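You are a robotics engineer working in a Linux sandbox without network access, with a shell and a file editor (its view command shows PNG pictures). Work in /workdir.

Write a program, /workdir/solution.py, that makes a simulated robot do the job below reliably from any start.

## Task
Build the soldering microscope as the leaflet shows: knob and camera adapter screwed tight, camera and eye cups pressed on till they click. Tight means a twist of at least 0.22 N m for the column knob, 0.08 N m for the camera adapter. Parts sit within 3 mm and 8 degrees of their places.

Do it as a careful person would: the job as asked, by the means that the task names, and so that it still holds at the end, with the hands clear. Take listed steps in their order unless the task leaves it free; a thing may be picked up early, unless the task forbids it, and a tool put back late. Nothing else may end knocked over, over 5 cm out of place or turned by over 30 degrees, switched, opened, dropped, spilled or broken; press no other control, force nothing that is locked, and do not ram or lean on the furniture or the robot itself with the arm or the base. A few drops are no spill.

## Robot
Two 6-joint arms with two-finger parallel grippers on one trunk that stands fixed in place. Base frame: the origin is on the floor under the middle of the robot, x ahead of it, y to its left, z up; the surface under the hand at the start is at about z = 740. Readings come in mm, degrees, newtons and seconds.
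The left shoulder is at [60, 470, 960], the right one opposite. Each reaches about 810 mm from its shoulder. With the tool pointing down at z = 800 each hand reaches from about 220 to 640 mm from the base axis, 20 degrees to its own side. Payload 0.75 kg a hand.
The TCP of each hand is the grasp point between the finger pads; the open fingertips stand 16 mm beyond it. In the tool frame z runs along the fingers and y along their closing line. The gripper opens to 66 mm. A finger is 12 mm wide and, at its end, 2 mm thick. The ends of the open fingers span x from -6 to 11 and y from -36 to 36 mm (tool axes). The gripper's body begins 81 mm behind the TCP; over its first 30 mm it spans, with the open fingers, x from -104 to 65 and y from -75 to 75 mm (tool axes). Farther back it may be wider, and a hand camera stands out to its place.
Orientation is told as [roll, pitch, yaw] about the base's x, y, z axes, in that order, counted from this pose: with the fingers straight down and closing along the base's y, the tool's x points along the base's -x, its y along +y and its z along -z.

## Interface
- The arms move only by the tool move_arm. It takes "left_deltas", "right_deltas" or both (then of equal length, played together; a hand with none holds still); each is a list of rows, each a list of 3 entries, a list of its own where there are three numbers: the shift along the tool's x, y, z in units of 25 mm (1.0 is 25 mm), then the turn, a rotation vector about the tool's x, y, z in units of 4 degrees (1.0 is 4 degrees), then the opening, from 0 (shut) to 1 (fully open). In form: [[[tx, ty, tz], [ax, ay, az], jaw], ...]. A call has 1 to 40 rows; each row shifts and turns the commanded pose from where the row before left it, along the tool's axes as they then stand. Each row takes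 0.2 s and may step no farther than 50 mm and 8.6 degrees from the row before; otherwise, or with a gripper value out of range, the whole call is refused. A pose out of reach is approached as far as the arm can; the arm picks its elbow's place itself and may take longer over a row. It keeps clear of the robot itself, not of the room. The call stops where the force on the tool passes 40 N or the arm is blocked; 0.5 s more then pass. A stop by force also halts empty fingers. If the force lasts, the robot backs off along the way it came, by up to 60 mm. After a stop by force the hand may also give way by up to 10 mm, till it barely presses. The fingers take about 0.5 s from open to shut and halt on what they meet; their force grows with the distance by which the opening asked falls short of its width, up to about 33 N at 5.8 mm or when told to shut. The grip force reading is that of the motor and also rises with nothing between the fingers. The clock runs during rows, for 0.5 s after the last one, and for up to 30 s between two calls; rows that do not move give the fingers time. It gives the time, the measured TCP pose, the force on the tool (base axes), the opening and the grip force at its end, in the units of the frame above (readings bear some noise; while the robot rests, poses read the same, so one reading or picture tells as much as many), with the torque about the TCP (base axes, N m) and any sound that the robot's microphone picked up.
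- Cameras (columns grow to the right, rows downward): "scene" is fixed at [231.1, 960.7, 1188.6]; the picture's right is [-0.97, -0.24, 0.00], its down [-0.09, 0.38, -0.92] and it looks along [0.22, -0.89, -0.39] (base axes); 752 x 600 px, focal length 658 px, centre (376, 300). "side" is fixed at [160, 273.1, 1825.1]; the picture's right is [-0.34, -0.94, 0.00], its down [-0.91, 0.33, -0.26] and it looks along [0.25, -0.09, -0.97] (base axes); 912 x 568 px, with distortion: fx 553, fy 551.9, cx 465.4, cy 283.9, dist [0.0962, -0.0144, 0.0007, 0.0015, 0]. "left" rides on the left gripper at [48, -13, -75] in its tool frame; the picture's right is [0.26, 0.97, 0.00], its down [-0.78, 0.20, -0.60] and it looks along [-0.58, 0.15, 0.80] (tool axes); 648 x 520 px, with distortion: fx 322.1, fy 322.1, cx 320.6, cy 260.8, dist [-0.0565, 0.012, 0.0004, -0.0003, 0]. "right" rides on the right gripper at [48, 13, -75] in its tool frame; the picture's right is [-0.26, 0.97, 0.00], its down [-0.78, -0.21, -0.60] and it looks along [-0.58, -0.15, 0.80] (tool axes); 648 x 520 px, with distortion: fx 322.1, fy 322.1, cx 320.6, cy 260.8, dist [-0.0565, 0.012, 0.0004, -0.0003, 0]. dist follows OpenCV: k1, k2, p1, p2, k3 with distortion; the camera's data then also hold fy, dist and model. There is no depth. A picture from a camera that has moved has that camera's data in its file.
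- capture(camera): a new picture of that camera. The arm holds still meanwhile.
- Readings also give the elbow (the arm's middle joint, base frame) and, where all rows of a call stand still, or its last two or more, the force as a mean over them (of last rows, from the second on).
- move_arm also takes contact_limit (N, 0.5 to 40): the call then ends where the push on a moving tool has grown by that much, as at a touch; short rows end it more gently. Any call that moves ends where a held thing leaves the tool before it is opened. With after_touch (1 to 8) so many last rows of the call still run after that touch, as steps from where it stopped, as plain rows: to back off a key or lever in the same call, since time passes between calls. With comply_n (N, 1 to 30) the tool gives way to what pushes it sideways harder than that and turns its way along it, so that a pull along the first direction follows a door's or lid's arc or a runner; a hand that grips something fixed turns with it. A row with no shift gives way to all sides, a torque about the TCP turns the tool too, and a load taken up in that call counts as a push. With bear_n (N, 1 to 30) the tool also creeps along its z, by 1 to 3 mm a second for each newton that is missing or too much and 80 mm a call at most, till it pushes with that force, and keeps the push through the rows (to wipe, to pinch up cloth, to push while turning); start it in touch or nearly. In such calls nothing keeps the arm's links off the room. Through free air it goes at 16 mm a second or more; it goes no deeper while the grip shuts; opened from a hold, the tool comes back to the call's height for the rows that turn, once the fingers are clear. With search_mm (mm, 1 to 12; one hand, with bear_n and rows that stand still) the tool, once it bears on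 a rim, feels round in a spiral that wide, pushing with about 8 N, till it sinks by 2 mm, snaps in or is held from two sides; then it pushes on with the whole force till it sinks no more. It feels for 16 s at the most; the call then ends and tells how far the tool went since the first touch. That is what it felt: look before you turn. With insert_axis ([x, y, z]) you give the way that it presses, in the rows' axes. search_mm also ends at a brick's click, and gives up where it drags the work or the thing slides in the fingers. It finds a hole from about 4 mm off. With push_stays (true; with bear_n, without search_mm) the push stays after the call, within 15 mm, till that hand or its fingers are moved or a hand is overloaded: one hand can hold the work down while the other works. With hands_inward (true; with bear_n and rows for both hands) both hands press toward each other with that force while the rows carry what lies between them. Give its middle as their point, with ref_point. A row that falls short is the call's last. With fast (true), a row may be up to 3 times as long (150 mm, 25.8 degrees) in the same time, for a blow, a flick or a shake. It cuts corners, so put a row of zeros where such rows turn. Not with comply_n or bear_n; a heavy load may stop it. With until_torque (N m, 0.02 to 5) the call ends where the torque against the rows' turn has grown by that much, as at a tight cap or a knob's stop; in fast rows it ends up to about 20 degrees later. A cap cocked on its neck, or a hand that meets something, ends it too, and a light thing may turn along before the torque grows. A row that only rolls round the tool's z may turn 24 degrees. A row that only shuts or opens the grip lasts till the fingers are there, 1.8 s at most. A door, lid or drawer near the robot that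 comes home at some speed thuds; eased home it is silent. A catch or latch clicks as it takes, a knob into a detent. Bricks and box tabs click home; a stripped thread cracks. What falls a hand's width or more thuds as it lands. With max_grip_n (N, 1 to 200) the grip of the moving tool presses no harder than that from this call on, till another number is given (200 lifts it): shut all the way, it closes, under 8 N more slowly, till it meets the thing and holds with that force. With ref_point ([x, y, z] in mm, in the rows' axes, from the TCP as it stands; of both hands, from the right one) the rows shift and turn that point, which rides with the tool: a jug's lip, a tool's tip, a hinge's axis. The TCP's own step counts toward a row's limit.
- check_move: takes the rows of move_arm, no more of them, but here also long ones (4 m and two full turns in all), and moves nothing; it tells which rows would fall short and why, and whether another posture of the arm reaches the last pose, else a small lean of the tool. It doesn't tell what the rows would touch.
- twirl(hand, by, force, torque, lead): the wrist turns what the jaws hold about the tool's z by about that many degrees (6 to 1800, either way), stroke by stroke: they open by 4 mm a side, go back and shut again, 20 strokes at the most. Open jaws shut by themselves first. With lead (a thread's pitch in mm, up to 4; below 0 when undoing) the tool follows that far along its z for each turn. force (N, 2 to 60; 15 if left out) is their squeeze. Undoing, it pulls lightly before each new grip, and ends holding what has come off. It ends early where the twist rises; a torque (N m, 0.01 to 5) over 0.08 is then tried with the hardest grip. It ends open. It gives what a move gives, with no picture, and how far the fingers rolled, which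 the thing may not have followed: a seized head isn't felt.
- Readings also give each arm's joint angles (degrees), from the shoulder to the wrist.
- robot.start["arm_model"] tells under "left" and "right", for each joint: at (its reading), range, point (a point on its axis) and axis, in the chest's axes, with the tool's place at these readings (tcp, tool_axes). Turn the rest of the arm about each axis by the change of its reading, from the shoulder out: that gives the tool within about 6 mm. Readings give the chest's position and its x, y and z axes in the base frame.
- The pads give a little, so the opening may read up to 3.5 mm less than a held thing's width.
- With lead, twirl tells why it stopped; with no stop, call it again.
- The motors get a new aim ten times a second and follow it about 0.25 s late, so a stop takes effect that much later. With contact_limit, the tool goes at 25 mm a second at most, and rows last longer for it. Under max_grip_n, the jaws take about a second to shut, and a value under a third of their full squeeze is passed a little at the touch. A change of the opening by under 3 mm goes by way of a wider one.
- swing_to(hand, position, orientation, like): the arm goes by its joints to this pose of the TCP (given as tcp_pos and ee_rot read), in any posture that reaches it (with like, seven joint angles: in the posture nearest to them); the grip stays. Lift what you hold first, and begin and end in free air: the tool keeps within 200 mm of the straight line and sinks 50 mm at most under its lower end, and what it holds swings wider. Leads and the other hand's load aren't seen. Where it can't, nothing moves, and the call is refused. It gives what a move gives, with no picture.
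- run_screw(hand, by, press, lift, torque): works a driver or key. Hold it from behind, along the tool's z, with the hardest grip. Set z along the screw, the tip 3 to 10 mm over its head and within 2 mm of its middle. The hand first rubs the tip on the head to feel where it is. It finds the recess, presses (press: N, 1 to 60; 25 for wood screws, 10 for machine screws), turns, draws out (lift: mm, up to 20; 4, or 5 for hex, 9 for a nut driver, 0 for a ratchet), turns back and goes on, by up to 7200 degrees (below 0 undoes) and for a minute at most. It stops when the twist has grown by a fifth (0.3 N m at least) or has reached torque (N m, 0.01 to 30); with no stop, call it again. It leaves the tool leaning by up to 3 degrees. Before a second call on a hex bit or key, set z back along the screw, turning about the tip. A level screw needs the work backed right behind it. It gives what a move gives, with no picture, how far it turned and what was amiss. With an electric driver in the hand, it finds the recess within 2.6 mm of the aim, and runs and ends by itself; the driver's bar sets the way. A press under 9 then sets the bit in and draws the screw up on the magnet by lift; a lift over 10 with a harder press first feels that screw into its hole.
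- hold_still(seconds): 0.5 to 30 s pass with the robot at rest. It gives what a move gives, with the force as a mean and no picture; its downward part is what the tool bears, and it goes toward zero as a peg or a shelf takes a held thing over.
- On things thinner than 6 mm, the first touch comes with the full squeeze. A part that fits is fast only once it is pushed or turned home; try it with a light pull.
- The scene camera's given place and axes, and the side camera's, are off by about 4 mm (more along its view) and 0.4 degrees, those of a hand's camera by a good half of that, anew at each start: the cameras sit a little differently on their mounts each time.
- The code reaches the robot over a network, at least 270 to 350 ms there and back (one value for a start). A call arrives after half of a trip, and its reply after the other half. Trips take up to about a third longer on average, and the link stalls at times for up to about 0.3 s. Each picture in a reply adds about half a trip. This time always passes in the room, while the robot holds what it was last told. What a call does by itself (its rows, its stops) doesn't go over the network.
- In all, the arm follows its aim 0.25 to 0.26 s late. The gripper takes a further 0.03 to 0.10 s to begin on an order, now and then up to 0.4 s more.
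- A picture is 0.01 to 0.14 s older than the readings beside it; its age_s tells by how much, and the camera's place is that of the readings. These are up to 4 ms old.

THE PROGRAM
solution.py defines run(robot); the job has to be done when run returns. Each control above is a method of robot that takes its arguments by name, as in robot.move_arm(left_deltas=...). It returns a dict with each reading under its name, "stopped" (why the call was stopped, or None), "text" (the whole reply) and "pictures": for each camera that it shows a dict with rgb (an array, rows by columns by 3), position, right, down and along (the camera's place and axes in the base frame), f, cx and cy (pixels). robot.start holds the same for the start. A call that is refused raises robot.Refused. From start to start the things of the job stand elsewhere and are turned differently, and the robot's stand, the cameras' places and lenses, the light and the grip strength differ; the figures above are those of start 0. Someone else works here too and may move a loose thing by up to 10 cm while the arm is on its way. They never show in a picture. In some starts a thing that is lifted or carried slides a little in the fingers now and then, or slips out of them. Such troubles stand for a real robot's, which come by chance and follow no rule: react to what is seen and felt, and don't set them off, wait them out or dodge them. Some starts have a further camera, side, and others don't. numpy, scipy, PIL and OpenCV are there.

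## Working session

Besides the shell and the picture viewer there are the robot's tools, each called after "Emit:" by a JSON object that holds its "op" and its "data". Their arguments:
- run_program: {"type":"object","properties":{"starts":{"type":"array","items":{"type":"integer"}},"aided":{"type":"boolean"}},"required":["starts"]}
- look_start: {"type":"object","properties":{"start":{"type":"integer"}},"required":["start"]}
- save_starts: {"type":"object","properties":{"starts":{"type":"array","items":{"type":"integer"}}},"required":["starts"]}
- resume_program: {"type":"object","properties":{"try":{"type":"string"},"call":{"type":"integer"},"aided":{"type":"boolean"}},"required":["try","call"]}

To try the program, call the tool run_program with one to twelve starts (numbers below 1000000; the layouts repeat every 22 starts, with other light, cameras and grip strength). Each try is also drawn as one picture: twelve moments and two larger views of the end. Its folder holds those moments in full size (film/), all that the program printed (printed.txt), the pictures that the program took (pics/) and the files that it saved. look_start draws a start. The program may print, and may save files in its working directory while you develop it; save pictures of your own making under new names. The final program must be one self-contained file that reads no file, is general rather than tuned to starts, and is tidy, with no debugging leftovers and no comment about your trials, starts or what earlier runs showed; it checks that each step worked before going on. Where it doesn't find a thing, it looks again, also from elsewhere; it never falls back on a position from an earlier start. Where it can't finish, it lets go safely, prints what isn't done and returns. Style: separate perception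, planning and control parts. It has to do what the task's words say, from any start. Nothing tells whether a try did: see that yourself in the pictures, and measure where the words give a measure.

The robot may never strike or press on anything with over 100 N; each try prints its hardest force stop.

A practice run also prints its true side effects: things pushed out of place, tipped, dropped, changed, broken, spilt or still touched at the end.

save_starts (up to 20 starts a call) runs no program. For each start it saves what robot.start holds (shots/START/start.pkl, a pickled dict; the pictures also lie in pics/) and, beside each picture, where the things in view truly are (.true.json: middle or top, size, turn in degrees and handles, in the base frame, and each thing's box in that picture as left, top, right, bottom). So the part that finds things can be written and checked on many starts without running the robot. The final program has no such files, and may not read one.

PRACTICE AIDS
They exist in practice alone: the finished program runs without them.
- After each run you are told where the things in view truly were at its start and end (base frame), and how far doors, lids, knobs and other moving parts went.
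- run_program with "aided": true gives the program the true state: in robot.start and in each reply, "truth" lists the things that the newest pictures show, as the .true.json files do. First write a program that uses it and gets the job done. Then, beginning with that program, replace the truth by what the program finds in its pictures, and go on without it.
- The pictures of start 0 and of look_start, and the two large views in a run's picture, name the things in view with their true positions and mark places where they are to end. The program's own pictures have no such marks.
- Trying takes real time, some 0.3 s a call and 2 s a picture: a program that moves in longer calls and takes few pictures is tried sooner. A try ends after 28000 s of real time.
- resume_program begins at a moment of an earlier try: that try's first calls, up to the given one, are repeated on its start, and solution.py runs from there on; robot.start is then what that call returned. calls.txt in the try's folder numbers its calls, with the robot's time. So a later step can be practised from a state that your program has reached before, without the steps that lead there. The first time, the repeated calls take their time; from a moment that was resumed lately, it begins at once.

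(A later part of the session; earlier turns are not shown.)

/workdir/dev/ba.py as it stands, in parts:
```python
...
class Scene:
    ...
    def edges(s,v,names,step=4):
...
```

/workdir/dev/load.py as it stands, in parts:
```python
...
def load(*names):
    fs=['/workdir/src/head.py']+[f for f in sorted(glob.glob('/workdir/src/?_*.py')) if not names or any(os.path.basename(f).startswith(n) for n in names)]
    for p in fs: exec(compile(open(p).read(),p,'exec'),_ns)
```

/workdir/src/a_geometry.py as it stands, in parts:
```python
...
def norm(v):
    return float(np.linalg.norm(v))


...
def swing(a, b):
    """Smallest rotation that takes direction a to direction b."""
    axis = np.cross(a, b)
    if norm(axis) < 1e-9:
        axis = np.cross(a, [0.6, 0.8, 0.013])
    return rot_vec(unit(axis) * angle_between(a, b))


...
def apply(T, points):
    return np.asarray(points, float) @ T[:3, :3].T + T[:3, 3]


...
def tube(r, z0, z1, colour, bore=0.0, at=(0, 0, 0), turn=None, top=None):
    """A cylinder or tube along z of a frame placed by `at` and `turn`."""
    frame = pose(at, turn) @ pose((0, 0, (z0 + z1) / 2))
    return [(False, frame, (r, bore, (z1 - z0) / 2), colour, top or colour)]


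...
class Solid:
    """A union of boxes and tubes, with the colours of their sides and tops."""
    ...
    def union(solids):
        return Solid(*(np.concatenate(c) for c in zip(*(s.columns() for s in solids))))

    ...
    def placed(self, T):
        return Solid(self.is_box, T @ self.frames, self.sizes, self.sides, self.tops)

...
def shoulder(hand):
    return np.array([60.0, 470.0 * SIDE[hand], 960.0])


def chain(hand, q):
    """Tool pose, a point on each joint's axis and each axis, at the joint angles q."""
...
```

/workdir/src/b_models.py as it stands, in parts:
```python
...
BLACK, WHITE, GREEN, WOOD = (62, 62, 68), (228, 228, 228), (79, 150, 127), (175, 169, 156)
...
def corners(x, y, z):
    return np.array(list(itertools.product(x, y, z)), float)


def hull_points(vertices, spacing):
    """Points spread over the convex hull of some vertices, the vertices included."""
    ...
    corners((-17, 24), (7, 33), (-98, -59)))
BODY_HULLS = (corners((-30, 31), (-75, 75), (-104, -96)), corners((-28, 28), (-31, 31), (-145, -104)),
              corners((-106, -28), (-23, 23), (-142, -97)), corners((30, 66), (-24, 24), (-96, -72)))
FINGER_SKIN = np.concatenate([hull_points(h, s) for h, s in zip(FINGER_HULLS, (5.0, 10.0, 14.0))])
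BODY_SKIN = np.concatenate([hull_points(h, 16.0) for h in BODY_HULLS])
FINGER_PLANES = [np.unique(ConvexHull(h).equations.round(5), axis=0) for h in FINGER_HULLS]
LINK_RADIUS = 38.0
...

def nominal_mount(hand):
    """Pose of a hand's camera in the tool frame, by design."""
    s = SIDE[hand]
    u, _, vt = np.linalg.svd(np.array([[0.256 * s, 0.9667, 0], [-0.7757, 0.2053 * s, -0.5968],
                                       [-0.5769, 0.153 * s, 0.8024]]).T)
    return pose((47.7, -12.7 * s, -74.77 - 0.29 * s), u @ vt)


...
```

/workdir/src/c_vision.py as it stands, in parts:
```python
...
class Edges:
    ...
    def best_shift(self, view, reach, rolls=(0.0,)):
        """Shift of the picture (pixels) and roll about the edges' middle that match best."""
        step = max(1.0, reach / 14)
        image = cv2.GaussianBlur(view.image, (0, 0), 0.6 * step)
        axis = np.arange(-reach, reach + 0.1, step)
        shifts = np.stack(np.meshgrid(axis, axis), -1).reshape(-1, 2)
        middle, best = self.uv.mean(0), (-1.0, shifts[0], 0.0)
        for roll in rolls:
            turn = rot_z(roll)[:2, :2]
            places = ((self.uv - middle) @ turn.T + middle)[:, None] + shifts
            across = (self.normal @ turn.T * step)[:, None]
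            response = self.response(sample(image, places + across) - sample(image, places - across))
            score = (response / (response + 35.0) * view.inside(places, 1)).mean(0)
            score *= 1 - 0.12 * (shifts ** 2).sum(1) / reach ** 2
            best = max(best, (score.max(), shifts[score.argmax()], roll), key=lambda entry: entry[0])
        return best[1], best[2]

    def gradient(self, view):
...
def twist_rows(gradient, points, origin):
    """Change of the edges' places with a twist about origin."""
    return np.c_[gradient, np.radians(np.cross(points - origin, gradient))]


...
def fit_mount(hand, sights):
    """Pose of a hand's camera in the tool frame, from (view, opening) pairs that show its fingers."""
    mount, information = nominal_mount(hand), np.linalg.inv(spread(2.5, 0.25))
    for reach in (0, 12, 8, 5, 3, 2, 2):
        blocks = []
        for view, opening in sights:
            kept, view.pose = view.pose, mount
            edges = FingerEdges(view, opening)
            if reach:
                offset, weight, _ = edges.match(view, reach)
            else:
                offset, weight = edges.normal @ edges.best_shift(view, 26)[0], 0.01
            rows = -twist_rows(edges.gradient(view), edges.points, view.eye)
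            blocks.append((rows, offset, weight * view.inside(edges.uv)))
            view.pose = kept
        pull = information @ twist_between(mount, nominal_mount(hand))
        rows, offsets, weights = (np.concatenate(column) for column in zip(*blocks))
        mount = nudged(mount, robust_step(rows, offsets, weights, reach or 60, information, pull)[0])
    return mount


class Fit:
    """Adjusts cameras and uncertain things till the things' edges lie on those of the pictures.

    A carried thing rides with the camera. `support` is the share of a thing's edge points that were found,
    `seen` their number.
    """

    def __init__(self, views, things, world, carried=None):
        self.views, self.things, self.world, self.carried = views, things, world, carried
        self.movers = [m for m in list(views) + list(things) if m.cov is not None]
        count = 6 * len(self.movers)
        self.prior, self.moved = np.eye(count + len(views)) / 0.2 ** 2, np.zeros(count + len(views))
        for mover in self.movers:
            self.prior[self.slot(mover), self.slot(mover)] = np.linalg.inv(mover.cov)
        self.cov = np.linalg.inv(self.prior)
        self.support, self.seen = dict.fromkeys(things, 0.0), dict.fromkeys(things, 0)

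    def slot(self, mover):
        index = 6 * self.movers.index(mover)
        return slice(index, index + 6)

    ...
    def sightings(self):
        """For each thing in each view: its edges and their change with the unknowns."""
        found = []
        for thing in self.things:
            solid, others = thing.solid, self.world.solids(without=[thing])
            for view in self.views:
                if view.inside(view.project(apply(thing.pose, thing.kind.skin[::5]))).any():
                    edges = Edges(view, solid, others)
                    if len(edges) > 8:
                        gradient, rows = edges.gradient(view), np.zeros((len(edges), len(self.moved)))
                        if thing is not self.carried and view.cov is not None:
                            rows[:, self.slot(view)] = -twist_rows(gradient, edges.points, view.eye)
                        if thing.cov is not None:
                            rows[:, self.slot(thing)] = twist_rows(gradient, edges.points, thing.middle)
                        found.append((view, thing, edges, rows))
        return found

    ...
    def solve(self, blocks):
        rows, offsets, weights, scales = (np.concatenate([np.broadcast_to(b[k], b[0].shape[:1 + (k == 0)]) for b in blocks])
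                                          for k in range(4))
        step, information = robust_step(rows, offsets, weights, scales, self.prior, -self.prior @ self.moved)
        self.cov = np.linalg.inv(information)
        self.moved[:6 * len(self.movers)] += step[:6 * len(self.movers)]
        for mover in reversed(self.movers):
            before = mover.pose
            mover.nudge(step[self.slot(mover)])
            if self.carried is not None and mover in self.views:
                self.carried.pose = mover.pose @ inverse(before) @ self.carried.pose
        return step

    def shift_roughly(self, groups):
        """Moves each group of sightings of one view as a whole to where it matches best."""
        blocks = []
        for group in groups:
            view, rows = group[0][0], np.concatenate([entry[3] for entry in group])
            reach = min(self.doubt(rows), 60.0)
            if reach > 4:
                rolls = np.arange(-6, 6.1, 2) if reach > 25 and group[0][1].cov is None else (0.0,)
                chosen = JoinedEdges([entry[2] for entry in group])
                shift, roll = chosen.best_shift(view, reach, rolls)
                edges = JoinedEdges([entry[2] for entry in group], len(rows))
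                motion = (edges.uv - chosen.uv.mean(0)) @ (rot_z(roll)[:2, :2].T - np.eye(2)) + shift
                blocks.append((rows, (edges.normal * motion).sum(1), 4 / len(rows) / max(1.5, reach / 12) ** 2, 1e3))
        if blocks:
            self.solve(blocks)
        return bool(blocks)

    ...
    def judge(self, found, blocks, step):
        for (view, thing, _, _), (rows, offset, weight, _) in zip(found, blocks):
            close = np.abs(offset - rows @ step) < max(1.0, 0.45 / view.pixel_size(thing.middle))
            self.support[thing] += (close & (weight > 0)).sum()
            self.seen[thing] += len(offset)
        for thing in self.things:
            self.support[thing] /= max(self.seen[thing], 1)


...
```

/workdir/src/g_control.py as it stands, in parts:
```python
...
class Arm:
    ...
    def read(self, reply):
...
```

View /workdir/view/a.png

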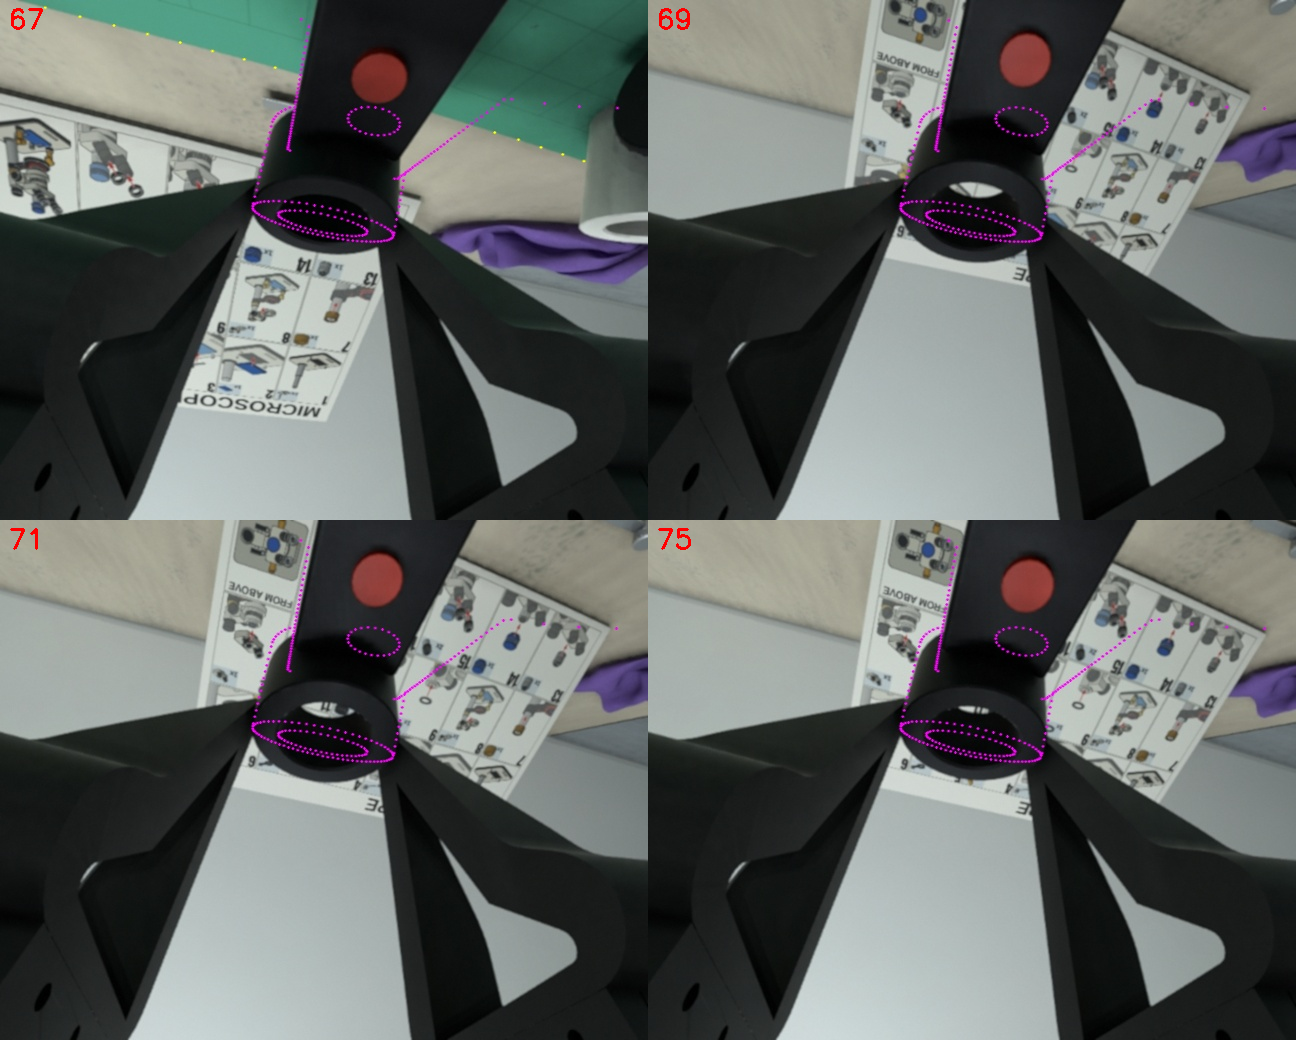

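```bash
cd /workdir; cat src/d_detect.py; python - <<'E'
import json,glob
seen={}
for f in sorted(glob.glob('/workdir/shots/13/pics/*.true.json')):
    for t in json.load(open(f))['things']: seen[t['name']]=t
for k in list(seen)[:20]:
    t=dict(seen[k]); t.pop('box',None); print(t) if ('ring' in k or 'focus' in k or 'head' in k) else None
E
```

```text
# ======================================================================================
# Perception: finding the mat and the parts
# ======================================================================================


def is_green(colours):
    r, g, b = np.moveaxis(colours, -1, 0)
    return (g > 1.35 * r) & (g > 1.03 * b) & (g < 1.7 * b) & (g > 45)


def table_grid(spacing, z):
    """Points over the part of the table that the arms can reach: (x, y, 3)."""
    x, y = np.meshgrid(np.arange(190, 900, spacing), np.arange(-880, 760, spacing), indexing="ij")
    return np.stack([x, y, np.full(x.shape, z)], -1).astype(float)


def find_mat(views):
    """Pose of the mat, and so of the stand on it, from the green in some views; None if there is too little."""
    spacing = 5.0
    grid = table_grid(spacing, TABLE_Z + MAT_TOP)
    votes = np.zeros(grid.shape[:2], np.float32)
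    for view in views:
        uv = view.project(grid)
        colours = sample(view.image, uv)
        votes += view.inside(uv) * np.where(is_green(colours), 1.0, -1.0 * (colours.sum(-1) > 300))
    axis = np.arange(-450, 451, spacing)
    around = np.stack(np.meshgrid(axis, axis, indexing="ij"), -1)
    best = (40000 / spacing ** 2, None)
    for yaw in np.arange(-40, 40.1, 2):
        x, y = np.moveaxis(around @ rot_z(yaw)[:2, :2], -1, 0)
        shape = (x > MAT_X[0]) & (x < MAT_X[1]) & (np.abs(y) < MAT_Y) & ~((x > -87) & (x < 131) & (np.abs(y) < 84))
        score = cv2.filter2D(votes, -1, shape.astype(np.float32), borderType=cv2.BORDER_CONSTANT)
        if score.max() > best[0]:
            best = (score.max(), pose(grid.reshape(-1, 3)[score.argmax()] - MAT_TOP * UP, rot_z(yaw)))
    return best[1]


GROUND, DARK, PALE, BLUISH, YELLOWISH, REDDISH, PURPLISH, ODD = PAINTS = range(8)
PAINT_OF = {GREEN: GROUND, WOOD: GROUND, BROWN: GROUND, BLACK: DARK, GLASS: DARK, NAVY: DARK, WHITE: PALE,
            BLUE: BLUISH, YELLOW: YELLOWISH, BRASS: YELLOWISH, RED: REDDISH}
# Mean and deviation of the logarithms of brightness, of red over green and of red over blue.
SHADES = ((GROUND, (4.76, -0.59, -0.44), (0.24, 0.06, 0.05)), (GROUND, (5.10, 0.03, 0.11), (0.22, 0.03, 0.022)),
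          (DARK, (3.98, -0.03, -0.09), (0.25, 0.06, 0.06)), (DARK, (3.40, -0.28, -0.20), (0.40, 0.22, 0.18)),
          (PALE, (5.48, 0.00, 0.00), (0.15, 0.03, 0.025)), (PALE, (4.90, -0.08, -0.04), (0.28, 0.08, 0.06)),
          (BLUISH, (4.40, -0.65, -1.20), (0.45, 0.16, 0.20)), (YELLOWISH, (4.30, 0.00, 0.85), (0.50, 0.25, 0.25)),
          (YELLOWISH, (4.60, 0.27, 1.50), (0.45, 0.14, 0.35)), (REDDISH, (4.40, 0.85, 0.95), (0.40, 0.22, 0.22)),
          (PURPLISH, (4.20, 0.35, -0.40), (0.45, 0.15, 0.15)), (ODD, (4.40, -0.20, -0.10), (1.20, 1.50, 1.50)))


def paint_shares(colours):
    """The probability of each paint (first axis) for each colour."""
    r, g, b = (np.log(channel + 8, dtype=np.float32) for channel in np.moveaxis(colours, -1, 0))
    features, shares = ((r + g + b) / 3, r - g, r - b), np.zeros((len(PAINTS),) + r.shape, np.float32)
    for paint, means, deviations in SHADES:
        distance = sum(((feature - mean) / deviation) ** 2 for feature, mean, deviation in zip(features, means, deviations))
        shares[paint] += np.exp(-0.5 * np.minimum(distance, 60)) / math.prod(deviations)
    return shares / shares.sum(0)


def paints_hit(solid, piece, normal):
    """The paint that rays met on a solid; that of mirrors is odd."""
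    on_top = np.einsum("ni,ni->n", normal, solid.frames[piece, :3, 2]) > 0.9
    tops, sides = (np.array([PAINT_OF.get(tuple(colour), ODD) for colour in colours]) for colours in (solid.tops, solid.sides))
    return np.where(on_top, tops[piece], sides[piece])


class Evidence:
    """What each place of a view says for or against a yet unknown thing of each paint being there.

    Votes lie on a pinhole grid of half the picture's resolution; what is known to be there, on one of a quarter.
    """

    def __init__(self, view, world, without=()):
        self.view, self.focal, self.half = view, view.focal[0] / 2, (view.size * 0.135).astype(int) * 2
        x, y = np.meshgrid(*(np.arange(-half, half) + 0.5 for half in self.half))
        rays = np.stack([x, y, np.full(x.shape, self.focal)], -1) @ view.pose[:3, :3].T
        uv = view.project(view.eye + rays)
        colours = sample(cv2.GaussianBlur(view.image, (3, 3), 0.7), uv)
        self.rays = unit(rays[::2, ::2] + rays[1::2, 1::2]).astype(np.float32)
        blocked = np.isfinite(view.blocked_depth(self.rays.reshape(-1, 3))).reshape(self.rays.shape[:2])
        blocked = cv2.dilate((blocked | ~view.inside(uv[::2, ::2], 1)).astype(np.uint8), np.ones((3, 3)))
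        self.depth = np.where(blocked, 0, np.inf).astype(np.float32)
        x, y, _ = np.moveaxis(apply(inverse(world.mat.pose), view.eye + self.rays * (
            (TABLE_Z - view.eye[2]) / np.minimum(self.rays[..., 2:], -1e-3))), -1, 0)
        on_bench = (x > BENCH_X[0]) & (x < BENCH_X[1]) & (np.abs(y) < BENCH_Y) & (self.depth > 0)
        self.known = np.repeat(~on_bench[None], len(PAINTS), 0)
        self.known[GROUND], self.known[ODD], self.shares = True, False, None
        for thing in world.things():
            if thing is not world.mat and thing not in without:
                self.explain(thing.solid, thing is world.leaflet)
        for solid in world.clutter:
            self.explain(solid)
        bare = on_bench & np.isinf(self.depth)
        expected = np.where((ground_height(x, y) > 0)[bare, None], GREEN, WOOD)
        gain = np.median(colours[::2, ::2][bare] / expected, 0) if bare.sum() > 300 else view.gain
        self.shares = (paint_shares(colours / gain) * 100).astype(np.uint8)
        self.votes = np.zeros((len(PAINTS), 2 * self.half[1] + 1, 2 * self.half[0]), np.int8)
        self.count_votes(0, len(self.depth))

    def count_votes(self, first, last):
        known = self.known[:, first:last].repeat(2, 1).repeat(2, 2)
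        shares = self.shares[:, 2 * first:2 * last].astype(np.float32)
        against = shares * (known * np.float32(0.9) + np.float32(0.35))
        votes = shares * ~known - (against.sum(0) - against)
        votes[ODD] = np.maximum(votes[PALE], 0.45 * votes[DARK])
        self.votes[:, 2 * first:2 * last] = votes

    def explain(self, solid, patterned=False):
        """Takes in that a solid is there: it hides what lies behind it, and its paints say nothing new."""
        centre = solid.frames[:, :3, 3].mean(0)
        radius = (np.linalg.norm(solid.frames[:, :3, 3] - centre, axis=1) + solid.reach).max()
        towards = (centre - self.view.eye).astype(np.float32)
        near = self.rays @ towards > math.sqrt(max(towards @ towards - radius ** 2, 0))
        if not near.any():
            return
        depth, piece, normal = solid.cast(self.view.eye, self.rays[near].astype(float))
        self.depth[near] = np.minimum(self.depth[near], depth * (self.rays[near] @ self.view.pose[:3, 2]))
        paints, shown = paints_hit(solid, piece, normal), np.zeros(near.shape, np.uint8)
        for paint in PAINTS[DARK:ODD]:
            shown[near] = (patterned | (paints == ODD) | (paints == paint)) & (piece >= 0)
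            self.known[paint] |= cv2.dilate(shown, np.ones((3, 3))) > 0
        if self.shares is not None:
            rows = np.nonzero(near.any(1))[0]
            self.count_votes(max(rows[0] - 1, 0), min(rows[-1] + 2, len(near)))

    def cells(self, x, y, z):
        """Cells of the votes for points in the camera's frame; hidden points get a cell without votes, -1."""
        scale = np.float32(self.focal) / np.maximum(z, 1)
        column, row = (np.clip(p * scale + np.float32(half), 0, 2 * half - 1).astype(np.int32) for p, half in zip((x, y), self.half))
        shown = (z < self.depth.take((row >> 1) * int(self.half[0]) + (column >> 1))) & (z > 20)
        return (row * int(2 * self.half[0]) + column + 1) * shown - 1

    def cells_at(self, points):
        T = inverse(self.view.pose).astype(np.float32)
        return self.cells(*(T[:3, :3] @ points.reshape(-1, 3).T.astype(np.float32) + T[:3, 3:])).reshape(points.shape[:-1])

    def weight(self, points):
        """How much the view counts at some places: it goes with the pixels that a thing there covers."""
        return np.minimum((self.focal * 2 / np.linalg.norm(points - self.view.eye, axis=-1)) ** 2, 2.0)


class Looks:
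    """How a kind at rest looks from above: for each direction, visible points, their paints and the area they fill.

    Mirrors that face the ground look like it, and are left out.
    """

    def __init__(self, kind, rest, count=90):
        self.kind, self.rest = kind, rest
        self.turns_matter = not (kind.is_round and abs(rest[2, 2]) > 0.99)
        self.directions = np.array([rot_z(137.5 * k) @ [math.sqrt(1 - z * z), 0, z] for k, z in enumerate(np.linspace(0.99, 0.2, 40))])
        centred = pose(-rest @ kind.middle, rest)
        solid, skin = kind.solid.placed(centred), apply(centred, kind.skin)
        cloud, points, paints, areas = np.c_[np.arange(600) / 600, np.arange(600) * 0.618034 % 1], [], [], []
        for direction in self.directions:
            axes, eye = swing(UP, direction)[:, :2], direction * 8 * kind.radius
            low, size = (skin @ axes).min(0), np.ptp(skin @ axes, axis=0)
            rays = unit((low + cloud * size) @ axes.T - eye)
            depth, piece, normal = solid.cast(eye, rays)
            paint, reflected = paints_hit(solid, piece, normal), 2 * (normal @ direction) * normal[:, 2] - direction[2]
            hits = np.nonzero((piece >= 0) & ((paint != ODD) | (reflected > -0.1)))[0]
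            chosen = hits[np.linspace(0, len(hits) - 1, count).astype(int)]
            points.append((eye + rays[chosen] * depth[chosen, None]).T)
            paints.append(paint[chosen])
            areas.append(size.prod() * len(hits) / len(cloud))
        self.points, self.paints, self.areas = np.array(points, np.float32), np.array(paints), np.array(areas)
        self.feet = skin[np.argsort(skin[:, 2])[:len(skin) // 2:math.ceil(len(skin) / 500)]]

    def facing(self, directions):
        return (directions @ self.directions.T).argmax(-1)


@functools.cache
def looks_of(kind):
    return [Looks(kind, rest) for rest in kind.rests]


def turns_about(axis, degrees):
    """Rotation matrices about one axis by many angles."""
    cross, angles = np.cross(np.eye(3), axis), np.radians(degrees)[:, None, None]
    return np.eye(3) + np.sin(angles) * cross + (1 - np.cos(angles)) * (cross @ cross)


class Guess:
    """A kind in one of its rests at a place on the bench; a state is x, y, yaw and the tilt off the mat's edge."""

    def __init__(self, looks, state, score=0.0, lift=0.0):
        self.looks, self.kind, self.state, self.score, self.lift = looks, looks.kind, np.array(state, float), score, lift
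        self.refined, self.age, self.share = False, -1, 0.0
        self.fitted, self.support = None, 1.0

    @property
    def worth(self):
        return self.score * min(max(self.support - 0.3, 0.0) / 0.6, 1.0)

    def placements(self, states):
        """Middles and axes, in the mat's frame, of the thing set down in some states."""
        x, y = self.state[:2]
        beyond = (MAT_X[0] - x, x - MAT_X[1], -MAT_Y - y, y - MAT_Y)
        edge = ((0, -1, 0), (0, 1, 0), (1, 0, 0), (-1, 0, 0))[int(np.argmax(beyond))]
        upright = turns_about(UP, states[:, 2])
        feet = self.looks.feet @ upright.transpose(0, 2, 1)
        astride = np.ptp(ground_height(feet[..., 0] * 1.1 + states[:, :1], feet[..., 1] * 1.1 + states[:, 1:2]), axis=1) > 0
        axes = turns_about(edge, np.clip(states[:, 3], 0, 32) * astride * (max(beyond) > -0.4 * self.kind.radius)) @ upright
        feet = self.looks.feet @ axes.transpose(0, 2, 1)
        floor = ground_height(feet[..., 0] * 0.97 + states[:, :1], feet[..., 1] * 0.97 + states[:, 1:2])
        return np.c_[states[:, :2], (floor - feet[..., 2]).max(1) + self.lift], axes

    def pose_in(self, mat):
        middles, axes = self.placements(self.state[None])
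        return mat @ pose(middles[0], axes[0] @ self.looks.rest) @ pose(-self.kind.middle)

    def rate(self, states, evidence, mat):
        """The area that the thing explains in each state, summed over the views, and the most that it could."""
        looks, (middles, axes) = self.looks, self.placements(states)
        middles, axes = apply(mat, middles), mat[:3, :3] @ axes
        total, most = np.zeros(len(states)), np.zeros(len(states))
        for sight in evidence:
            T, facing = inverse(sight.view.pose), looks.facing(np.einsum("ni,nij->nj", sight.view.eye - middles, axes))
            points = (T[:3, :3] @ axes).astype(np.float32) @ looks.points[facing] + apply(T, middles)[..., None].astype(np.float32)
            cells = sight.cells(*points.transpose(1, 0, 2))
            weight = looks.areas[facing] * sight.weight(middles.mean(0))
            total += weight * sight.votes.take(cells + looks.paints[facing] * sight.votes[0].size).sum(1) / cells.shape[1] / 100
            most += weight * (cells >= 0).mean(1)
        return total, most

    def refine(self, evidence, mat, wander, first, rounds=7):
        """Searches round the state, at first among `first` states spread by `wander`."""
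        random = np.random.default_rng(1)
        wander = np.array(wander, float) * [1, 1, self.looks.turns_matter, 1]
        states = np.r_[self.state[None], self.state + random.uniform(-1, 1, (first, 4)) * wander]
        states[1::3, 2] += 180 * (wander[2] > 0 and self.kind is not LEAFLET)
        steps = np.minimum(wander * 0.6, [25, 25, 12, 7])
        for round_ in range(rounds):
            scores, most = self.rate(states, evidence, mat)
            order = np.argsort(-scores)
            best = states[order[:max(2, 10 - 2 * round_)]]
            states = np.r_[best, best[np.arange(48) % len(best)] + random.normal(size=(48, 4)) * steps * 0.72 ** round_]
        self.state, self.score, self.share, self.refined = best[0], scores[order[0]], scores[order[0]] / (most[order[0]] + 1), True


def is_level(thing, mat):
    """Whether a thing stands upright or upside down, all of it on one level."""
    x, y, _ = apply(inverse(mat) @ thing.pose, thing.kind.skin).T
    return abs(thing.pose[2, 2]) > 0.999 and np.ptp(ground_height(x, y)) == 0


class Finder:
    """Finds things on the bench in a set of views: the guess that explains most is taken first."""

    CELL, LEVELS, LEAST_SHARE, LEAST_SUPPORT = 5.0, 17, 0.15, 0.5

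    def __init__(self, views, world, without=()):
        self.world, self.mat = world, world.mat.pose
        self.evidence = [Evidence(view, world, without) for view in views]
        self.xs, self.ys = np.arange(BENCH_X[0] - 70, 420, self.CELL), np.arange(-BENCH_Y - 70, BENCH_Y + 70, self.CELL)

    def near(self, place, radius):
        """The views that show something round a place of the bench from close enough."""
        ring = apply(self.mat, np.array([(*place, ground_height(*place) + 15)]) + radius * corners((-1, 0, 1), (-1, 0, 1), (0,)))
        shown = [(sight.weight(ring[4]), sight) for sight in self.evidence if (sight.cells_at(ring) >= 0).any()]
        shown.sort(key=lambda entry: -entry[0])
        return [sight for weight, sight in shown[:12] if weight > 0.15 * shown[0][0]]

    def best_views(self, thing, count):
        points = apply(thing.pose, thing.kind.skin[::7])
        sights = sorted(self.evidence, key=lambda sight: -(sight.cells_at(points) >= 0).mean() ** 2 * sight.weight(thing.middle))
        return [sight.view for sight in sights[:count]]

    def volume(self, levels, columns=None):
        """Summed votes, in tenths, for each paint in the cells over the bench: (x, y, level, paint)."""
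        x, y = np.meshgrid(self.xs, self.ys, indexing="ij")
        columns = np.ones(x.shape, bool) if columns is None else columns
        floor = np.stack([x, y, ground_height(x, y)], -1)[columns]
        points = apply(self.mat, floor[:, None] + np.outer(np.arange(levels) + 0.5, UP * self.CELL)).astype(np.float32)
        summed = np.zeros(points.shape[:2] + (len(PAINTS),), np.float32)
        for sight in self.evidence:
            weight = sight.weight(points[:, 0]).astype(np.float32) / 100
            shown = np.nonzero((sight.cells_at(points[:, [0, -1]]) >= 0).any(1) & (weight > 0.002))[0]
            votes = sight.votes.reshape(len(PAINTS), -1).T.copy()
            summed[shown] += votes.take(sight.cells_at(points[shown]), 0) * weight[shown, None, None]
        votes = np.full(x.shape + summed.shape[1:], -15, np.int8)
        votes[columns] = np.clip(summed * 10, -15, 127)
        return votes

    def accept(self, solid, patterned=False):
        for sight in self.evidence:
            sight.explain(solid, patterned)

    def find_leaflet(self):
        guess, fits = Guess(Looks(LEAFLET, np.eye(3), 300), (380, 0, 0, 0)), []
        for wander in ((130, 420, 45, 0), (40, 40, 30, 0)):
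            guess.refine(self.evidence, self.mat, wander, 120, 5)
        if guess.share > self.LEAST_SHARE:
            for change in ((0, 0, 0, 0), (-15, 0, 8, 0), (-15, 0, -8, 0)):
                leaflet = Thing(LEAFLET, Guess(guess.looks, guess.state + change).pose_in(self.mat), spread((12, 12, 0), (0, 0, 4)))
                fit = Fit(self.best_views(leaflet, 8), [leaflet], self.world).run(rough=False)
                fits.append((fit.support[leaflet], len(fits), leaflet.pose))
            self.world.leaflet.pose = max(fits)[2]
            self.accept(self.world.leaflet.solid, True)

    def find_cloths(self):
        """Wide yellow or purple patches become clutter."""
        votes = self.volume(3)[:, :, 2]
        for paint in (YELLOWISH, PURPLISH):
            patches = cv2.morphologyEx((votes[..., paint] > 0).astype(np.uint8), cv2.MORPH_CLOSE, np.ones((3, 3)))
            count, labels, stats, _ = cv2.connectedComponentsWithStats(cv2.morphologyEx(patches, cv2.MORPH_OPEN, np.ones((3, 3))))
            for label in range(1, count):
                if stats[label, cv2.CC_STAT_AREA] * self.CELL ** 2 > 5000:
                    rows, columns = np.nonzero(labels == label)
                    strips = [(self.xs[rows[rows // 3 == k]], self.ys[columns[rows // 3 == k]]) for k in np.unique(rows // 3)]
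                    boxes = [box((x.min() - 3, x.max() + 3), (y.min() - 3, y.max() + 3), (0, 20), YELLOW) for x, y in strips]
                    self.world.clutter.append(Solid.of(sum(boxes, [])).placed(self.mat))
                    self.accept(self.world.clutter[-1])

    def first_guesses(self, kinds):
        """Places where each kind, in each of its rests, roughly agrees with the votes over the bench."""
        x, y = np.meshgrid(self.xs, self.ys, indexing="ij")
        filled = (self.volume(3)[..., DARK:PURPLISH].max((2, 3)) > 0).astype(np.uint8)
        votes = self.volume(self.LEVELS, cv2.dilate(filled, np.ones((7, 7))) > 0)
        seeds = (cv2.dilate(filled, np.ones((7, 7))) > 0) & (x > BENCH_X[0]) & (x < 350) & (np.abs(y) < BENCH_Y)
        strides = np.array(votes.strides) // votes.itemsize
        origins, guesses = np.argwhere(seeds) @ strides[:2], []
        for looks in itertools.chain(*map(looks_of, kinds)):
            facing = looks.facing(np.array([(0, 0, 1), (0.6, 0, 0.8), (-0.3, 0.52, 0.8), (-0.3, -0.52, 0.8)]))
            points, paints = np.hstack(looks.points[facing, :, ::6]).T, looks.paints[facing, ::6].ravel()
            for lift in (0.0, WASHER_PROPS)[:1 + (looks.kind is WASHER)]:
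                scores, yaws, by_yaw = np.full(x.shape, -1e9, np.float32), np.zeros(x.shape), []
                for yaw in range(0, 360 if looks.turns_matter else 1, 15):
                    cells = np.rint((points @ rot_z(yaw).T + (lift - looks.feet[0, 2]) * UP) / self.CELL - UP / 2).astype(int)
                    cells[:, 2] = np.clip(cells[:, 2], 0, self.LEVELS - 1)
                    found = votes.take((cells @ strides[:3] + paints)[:, None] + origins, mode="clip")
                    by_yaw.append(found.sum(0, dtype=np.int16) / (10 * len(found)))
                scores[seeds], yaws[seeds] = np.max(by_yaw, 0), 15 * np.argmax(by_yaw, 0)
                peaks = (scores > 0.0) & (scores >= cv2.dilate(scores, np.ones((7, 7))))
                guesses += [Guess(looks, (x[i, j], y[i, j], yaws[i, j], 0), (1.5 * scores[i, j] + 0.5) * looks.areas[facing].mean(), lift)
                            for i, j in np.argwhere(peaks)]
        return guesses

    def rate(self, guess, age):
        sights, guess.age = self.near(guess.state[:2], 0.6 * guess.kind.radius), age
        if guess.refined:
            guess.refine(sights, self.mat, (0, 0, 0, 0), 0, 1)
        else:
            guess.refine(sights, self.mat, (7, 7, 15, 25), 70)

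    def fit(self, guess):
        """Fits a guess to the edges in the views that show it best."""
        thing = Thing(guess.kind, guess.pose_in(self.mat), spread((2, 2, 0.7), (3, 3, 5)))
        if is_level(thing, self.mat):
            thing.cov = spread((2, 2, 0.4), (0.5, 0.5, 5))
        guess.support = Fit(self.best_views(thing, 4), [thing], self.world).run(rough=False).support[thing]
        guess.fitted = thing.pose

    def find(self, things):
        """Gives a pose to as many of the things as can be found; returns for each of those its guess."""
        missing, found = list(things), {}
        guesses = self.first_guesses(dict.fromkeys(thing.kind for thing in things))
        while guesses and missing:
            best = max(guesses, key=lambda guess: guess.worth)
            if best.age < len(found):
                self.rate(best, len(found))
            elif best.fitted is None:
                self.fit(best)
            else:
                thing = next(thing for thing in missing if thing.kind is best.kind)
                thing.pose, found[thing] = best.fitted, best
                missing.remove(thing)
                self.accept(thing.solid)
                kinds, covered = {thing.kind for thing in missing}, apply(inverse(self.mat) @ thing.pose, thing.kind.skin)
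                guesses = [g for g in guesses if g.kind in kinds and norm(g.state[:2] - best.state[:2]) > 12
                           and np.abs(covered[:, :2] - g.state[:2]).sum(1).min() > 7]
            if best in guesses and (best.share < self.LEAST_SHARE or best.support < self.LEAST_SUPPORT):
                guesses.remove(best)
        return found
{'name': 'ring light', 'centre': [510.0, 105.0, 761.0], 'size': [84.0, 158.0, 24.0], 'yaw': -90.0, 'tilt': 0, 'foot_top_z': [749.0, 773.0]}
{'name': 'focus arm', 'centre': [457.0, 278.0, 771.0], 'size': [88.0, 154.0, 44.0], 'yaw': -162.0, 'tilt': 0, 'foot_top_z': [749.0, 793.0]}
{'name': 'prism head', 'centre': [571.0, -502.0, 781.0], 'size': [104.0, 73.0, 64.0], 'yaw': -2.0, 'tilt': 0, 'foot_top_z': [749.0, 813.0]}
```

```bash
cd /workdir
python - <<'E'
import re
p='src/c_vision.py'; s=open(p).read()
s=s.replace('''        """Shift of the picture (pixels) and roll about the edges' middle that match best."""''','''        """Score, shift of the picture (pixels) and roll about the edges' middle that match best."""''')
s=s.replace("        return best[1], best[2]\n","        return best\n")
s=s.replace("edges.best_shift(view, 26)[0]","edges.best_shift(view, 26)[1]")
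s=s.replace("shift, roll = chosen.best_shift","_, shift, roll = chosen.best_shift")
s=s.replace("A carried thing rides with the camera.","A carried thing rides with the first view's camera.")
s=s.replace('''                        if thing is not self.carried and view.cov is not None:
                            rows[:, self.slot(view)] = -twist_rows(gradient, edges.points, view.eye)
''','''                        if view.cov is not None:
                            rows[:, self.slot(view)] = -twist_rows(gradient, edges.points, view.eye)
                        if thing is self.carried:
                            rows[:, self.slot(self.views[0])] += twist_rows(gradient, edges.points, self.views[0].eye)
''')
s=s.replace("if self.carried is not None and mover in self.views:","if self.carried is not None and mover is self.views[0]:")
s=s.replace('''        self.support, self.seen = dict.fromkeys(things, 0.0), dict.fromkeys(things, 0)
''','''        self.tallies = []
''')
s=s.replace('''            self.support[thing] += (close & (weight > 0)).sum()
            self.seen[thing] += len(offset)
        for thing in self.things:
            self.support[thing] /= max(self.seen[thing], 1)
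''','''            self.tallies.append((view, thing, (close & (weight > 0)).sum(), len(offset)))

    def tally(self, things, views=None):
        """How many edge points of some things were found in some views, and how many were expected."""
        counts = [entry[2:] for entry in self.tallies if entry[1] in things and entry[0] in (views or self.views)]
        return np.sum(counts + [(0, 0)], 0)

    def support(self, thing, views=None):
        """The share of a thing's edge points that were found."""
        found, expected = self.tally([thing], views)
        return found / max(expected, 1)
''')
s=s.replace(''' `support` is the share of a thing's edge points that were found,
    `seen` their number.
''','''
''')
open(p,'w').write(s)
p='src/d_detect.py'; s=open(p).read()
s=s.replace("fit.support[leaflet]","fit.support(leaflet)").replace(".support[thing]",".support(thing)")
open(p,'w').write(s)
p='src/b_models.py'; s=open(p).read()
s=s.replace('''BODY_HULLS = (corners((-30, 31), (-75, 75), (-104, -96)), corners((-28, 28), (-31, 31), (-145, -104)),
              corners((-106, -28), (-23, 23), (-142, -97)), corners((30, 66), (-24, 24), (-96, -72)))
''','''BODY_BOXES = (((-30, 31), (-75, 75), (-104, -96)), ((-28, 28), (-31, 31), (-145, -104)),
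              ((-106, -28), (-23, 23), (-142, -97)), ((30, 66), (-24, 24), (-96, -72)))
''')
s=s.replace("[hull_points(h, 16.0) for h in BODY_HULLS]","[hull_points(corners(*spans), 16.0) for spans in BODY_BOXES]")
s=s.replace('''def nominal_mount(hand):''','''def arm_solid(hand, q, tool, opening):
    """An arm at the joint angles q, with its hand at a pose, as an obstacle."""
    _, elbow, wrist = chain(hand, q)[1][1:4]
    reach = opening / 2 + 33
    hand_ = [box(*spans, BLACK) for spans in BODY_BOXES + (((-25, 31), (-reach, reach), (-98, -30)),
                                                           ((-14, 17), (10 - reach, reach - 10), (-30, 18)))]
    links = [tube(LINK_RADIUS, -LINK_RADIUS, norm(b - a) + past, BLACK, at=a, turn=swing(UP, b - a))
             for a, b, past in ((shoulder(hand), elbow, LINK_RADIUS), (elbow, wrist, LINK_RADIUS), (wrist, apply(tool, -140 * UP), 0))]
    return Solid.union([Solid.of(sum(hand_, [])).placed(tool), Solid.of(sum(links, []))])


def nominal_mount(hand):''')
open(p,'w').write(s)
E
grep -n "support\|seen" src/*.py dev/c.py | head -30; cat dev/state.py dev/rec.py dev/load.py
```

```text
src/a_geometry.py:206:        seen = chosen >= 0
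src/a_geometry.py:207:        k = chosen[seen]
src/a_geometry.py:212:        depth[seen], piece[seen] = t[k], m[k]
src/a_geometry.py:213:        normal[seen] = np.einsum("nij,nj->ni", axes[k], local)
src/a_geometry.py:217:        """Points on the edges and, seen from eye, on the contours: piece, scaled place, tangent."""
src/c_vision.py:350:    def support(self, thing, views=None):
src/d_detect.py:190:        self.fitted, self.support = None, 1.0
src/d_detect.py:194:        return self.score * min(max(self.support - 0.3, 0.0) / 0.6, 1.0)
src/d_detect.py:298:                fits.append((fit.support(leaflet), len(fits), leaflet.pose))
src/d_detect.py:352:        guess.support = Fit(self.best_views(thing, 4), [thing], self.world).run(rough=False).support(thing)
src/d_detect.py:373:            if best in guesses and (best.share < self.LEAST_SHARE or best.support < self.LEAST_SUPPORT):
src/h_task.py:61:        view.is_placed = sum(fit.support[t] * fit.seen[t] for t in marks) > max(25, 0.5 * sum(fit.seen[t] for t in marks))
src/h_task.py:62:        if held is not None and fit.support[held] > 0.5:
src/h_task.py:68:            if not view.is_placed or fit.support[thing] < 0.5:
dev/c.py:13:    seen={}
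dev/c.py:15:        for t in json.load(open(f))['things']: seen[(t['name'],tuple(t['centre']))]=t
dev/c.py:16:    return list(seen.values())
dev/c.py:23:        elif isinstance(x,Fit): out.append(f"[{'' if th is None else f'{x.support.get(th,0):.2f}/{x.seen.get(th,0)} '}bg {sum(x.support[t]*x.seen[t] for t in x.things if t is not th):.0f}/{sum(x.seen[t] for t in x.things if t is not th)}]")
# dev-only: checkpoints of the Workshop for resume_program
import pickle,load as L
import sys,types
def kinds(): return {v.name:v for v in L._ns.values() if isinstance(v,L._ns['Kind'])}
class P(pickle.Pickler):
    def persistent_id(s,o):
        if isinstance(o,L._ns['Kind']): return o.name
        if type(o).__name__ in('Rec','Replay'): return 'robot'
def save(ws,name):
    n=getattr(ws.robot,'base',0)+len(ws.robot.log)-1
    with open(f'state_{name}.pk','wb') as f: P(f).dump(ws)
    open('states.txt','a').write(f'{name} {n}\n')
def restore(path,robot):
    K=kinds()
    class U(pickle.Unpickler):
        def persistent_load(s,i): return robot if i=='robot' else K[i]
    return U(open(path,'rb')).load()
# dev-only: records calls, replays them offline
import pickle,time,glob,json,cv2,numpy as np,os
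class Rec:
    current=None
    def __init__(s,robot,base=0): Rec.current=s; s.base=base; s._r=robot; s.start=robot.start; s.Refused=robot.Refused; s.log=[('start',{},s._strip(robot.start),0)]; s.t=0
    def _strip(s,r):
        o={k:v for k,v in r.items() if k!='pictures'}
        o['pictures']={c:{**p,'rgb':cv2.imencode('.png',np.asarray(p['rgb']),[cv2.IMWRITE_PNG_COMPRESSION,1])[1]} for c,p in (r.get('pictures') or {}).items()}
        with open('log.pk','ab') as f: pickle.dump((getattr(s,'_last',('start',{})),o),f)
        return None
    def __getattr__(s,n):
        f=getattr(s._r,n)
        def g(**k):
            t=time.time(); r=f(**k); s.t+=time.time()-t; s._last=(n,k); s.log.append((n,time.time()-t,s._strip(r))); return r
        return g
def readlog(d,pics=True):
    out=[]
    with open(d+'/log.pk','rb') as f:
        while True:
            try: (n,k),r=pickle.load(f)
            except EOFError: return out
            out.append((n,k,r))
def unpack(r): return {**r,'pictures':{c:{**p,'rgb':cv2.imdecode(p['rgb'],1)} for c,p in r['pictures'].items()}}
class End(BaseException): pass
class Replay:
    class Refused(Exception): pass
    def __init__(s,d,i=0): s.L=readlog(d); s.start=unpack(s.L[0][2]); s.i=i
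    def __getattr__(s,n):
        def g(**k):
            j=s.i+1
            if n=='capture':
                while j<len(s.L) and s.L[j][0]!='capture': j+=1
            elif j<len(s.L) and s.L[j][0]=='capture': return unpack([l for l in s.L[:j] if l[0]!='capture'][-1][2])
            if j>=len(s.L): raise End()
            s.i=j; return unpack(s.L[j][2])
        return g
import glob,os,sys,json,pickle,time
_ns=globals()
def load(*names):
    fs=['/workdir/src/head.py']+[f for f in sorted(glob.glob('/workdir/src/?_*.py')) if not names or any(os.path.basename(f).startswith(n) for n in names)]
    for p in fs: exec(compile(open(p).read(),p,'exec'),_ns)
```

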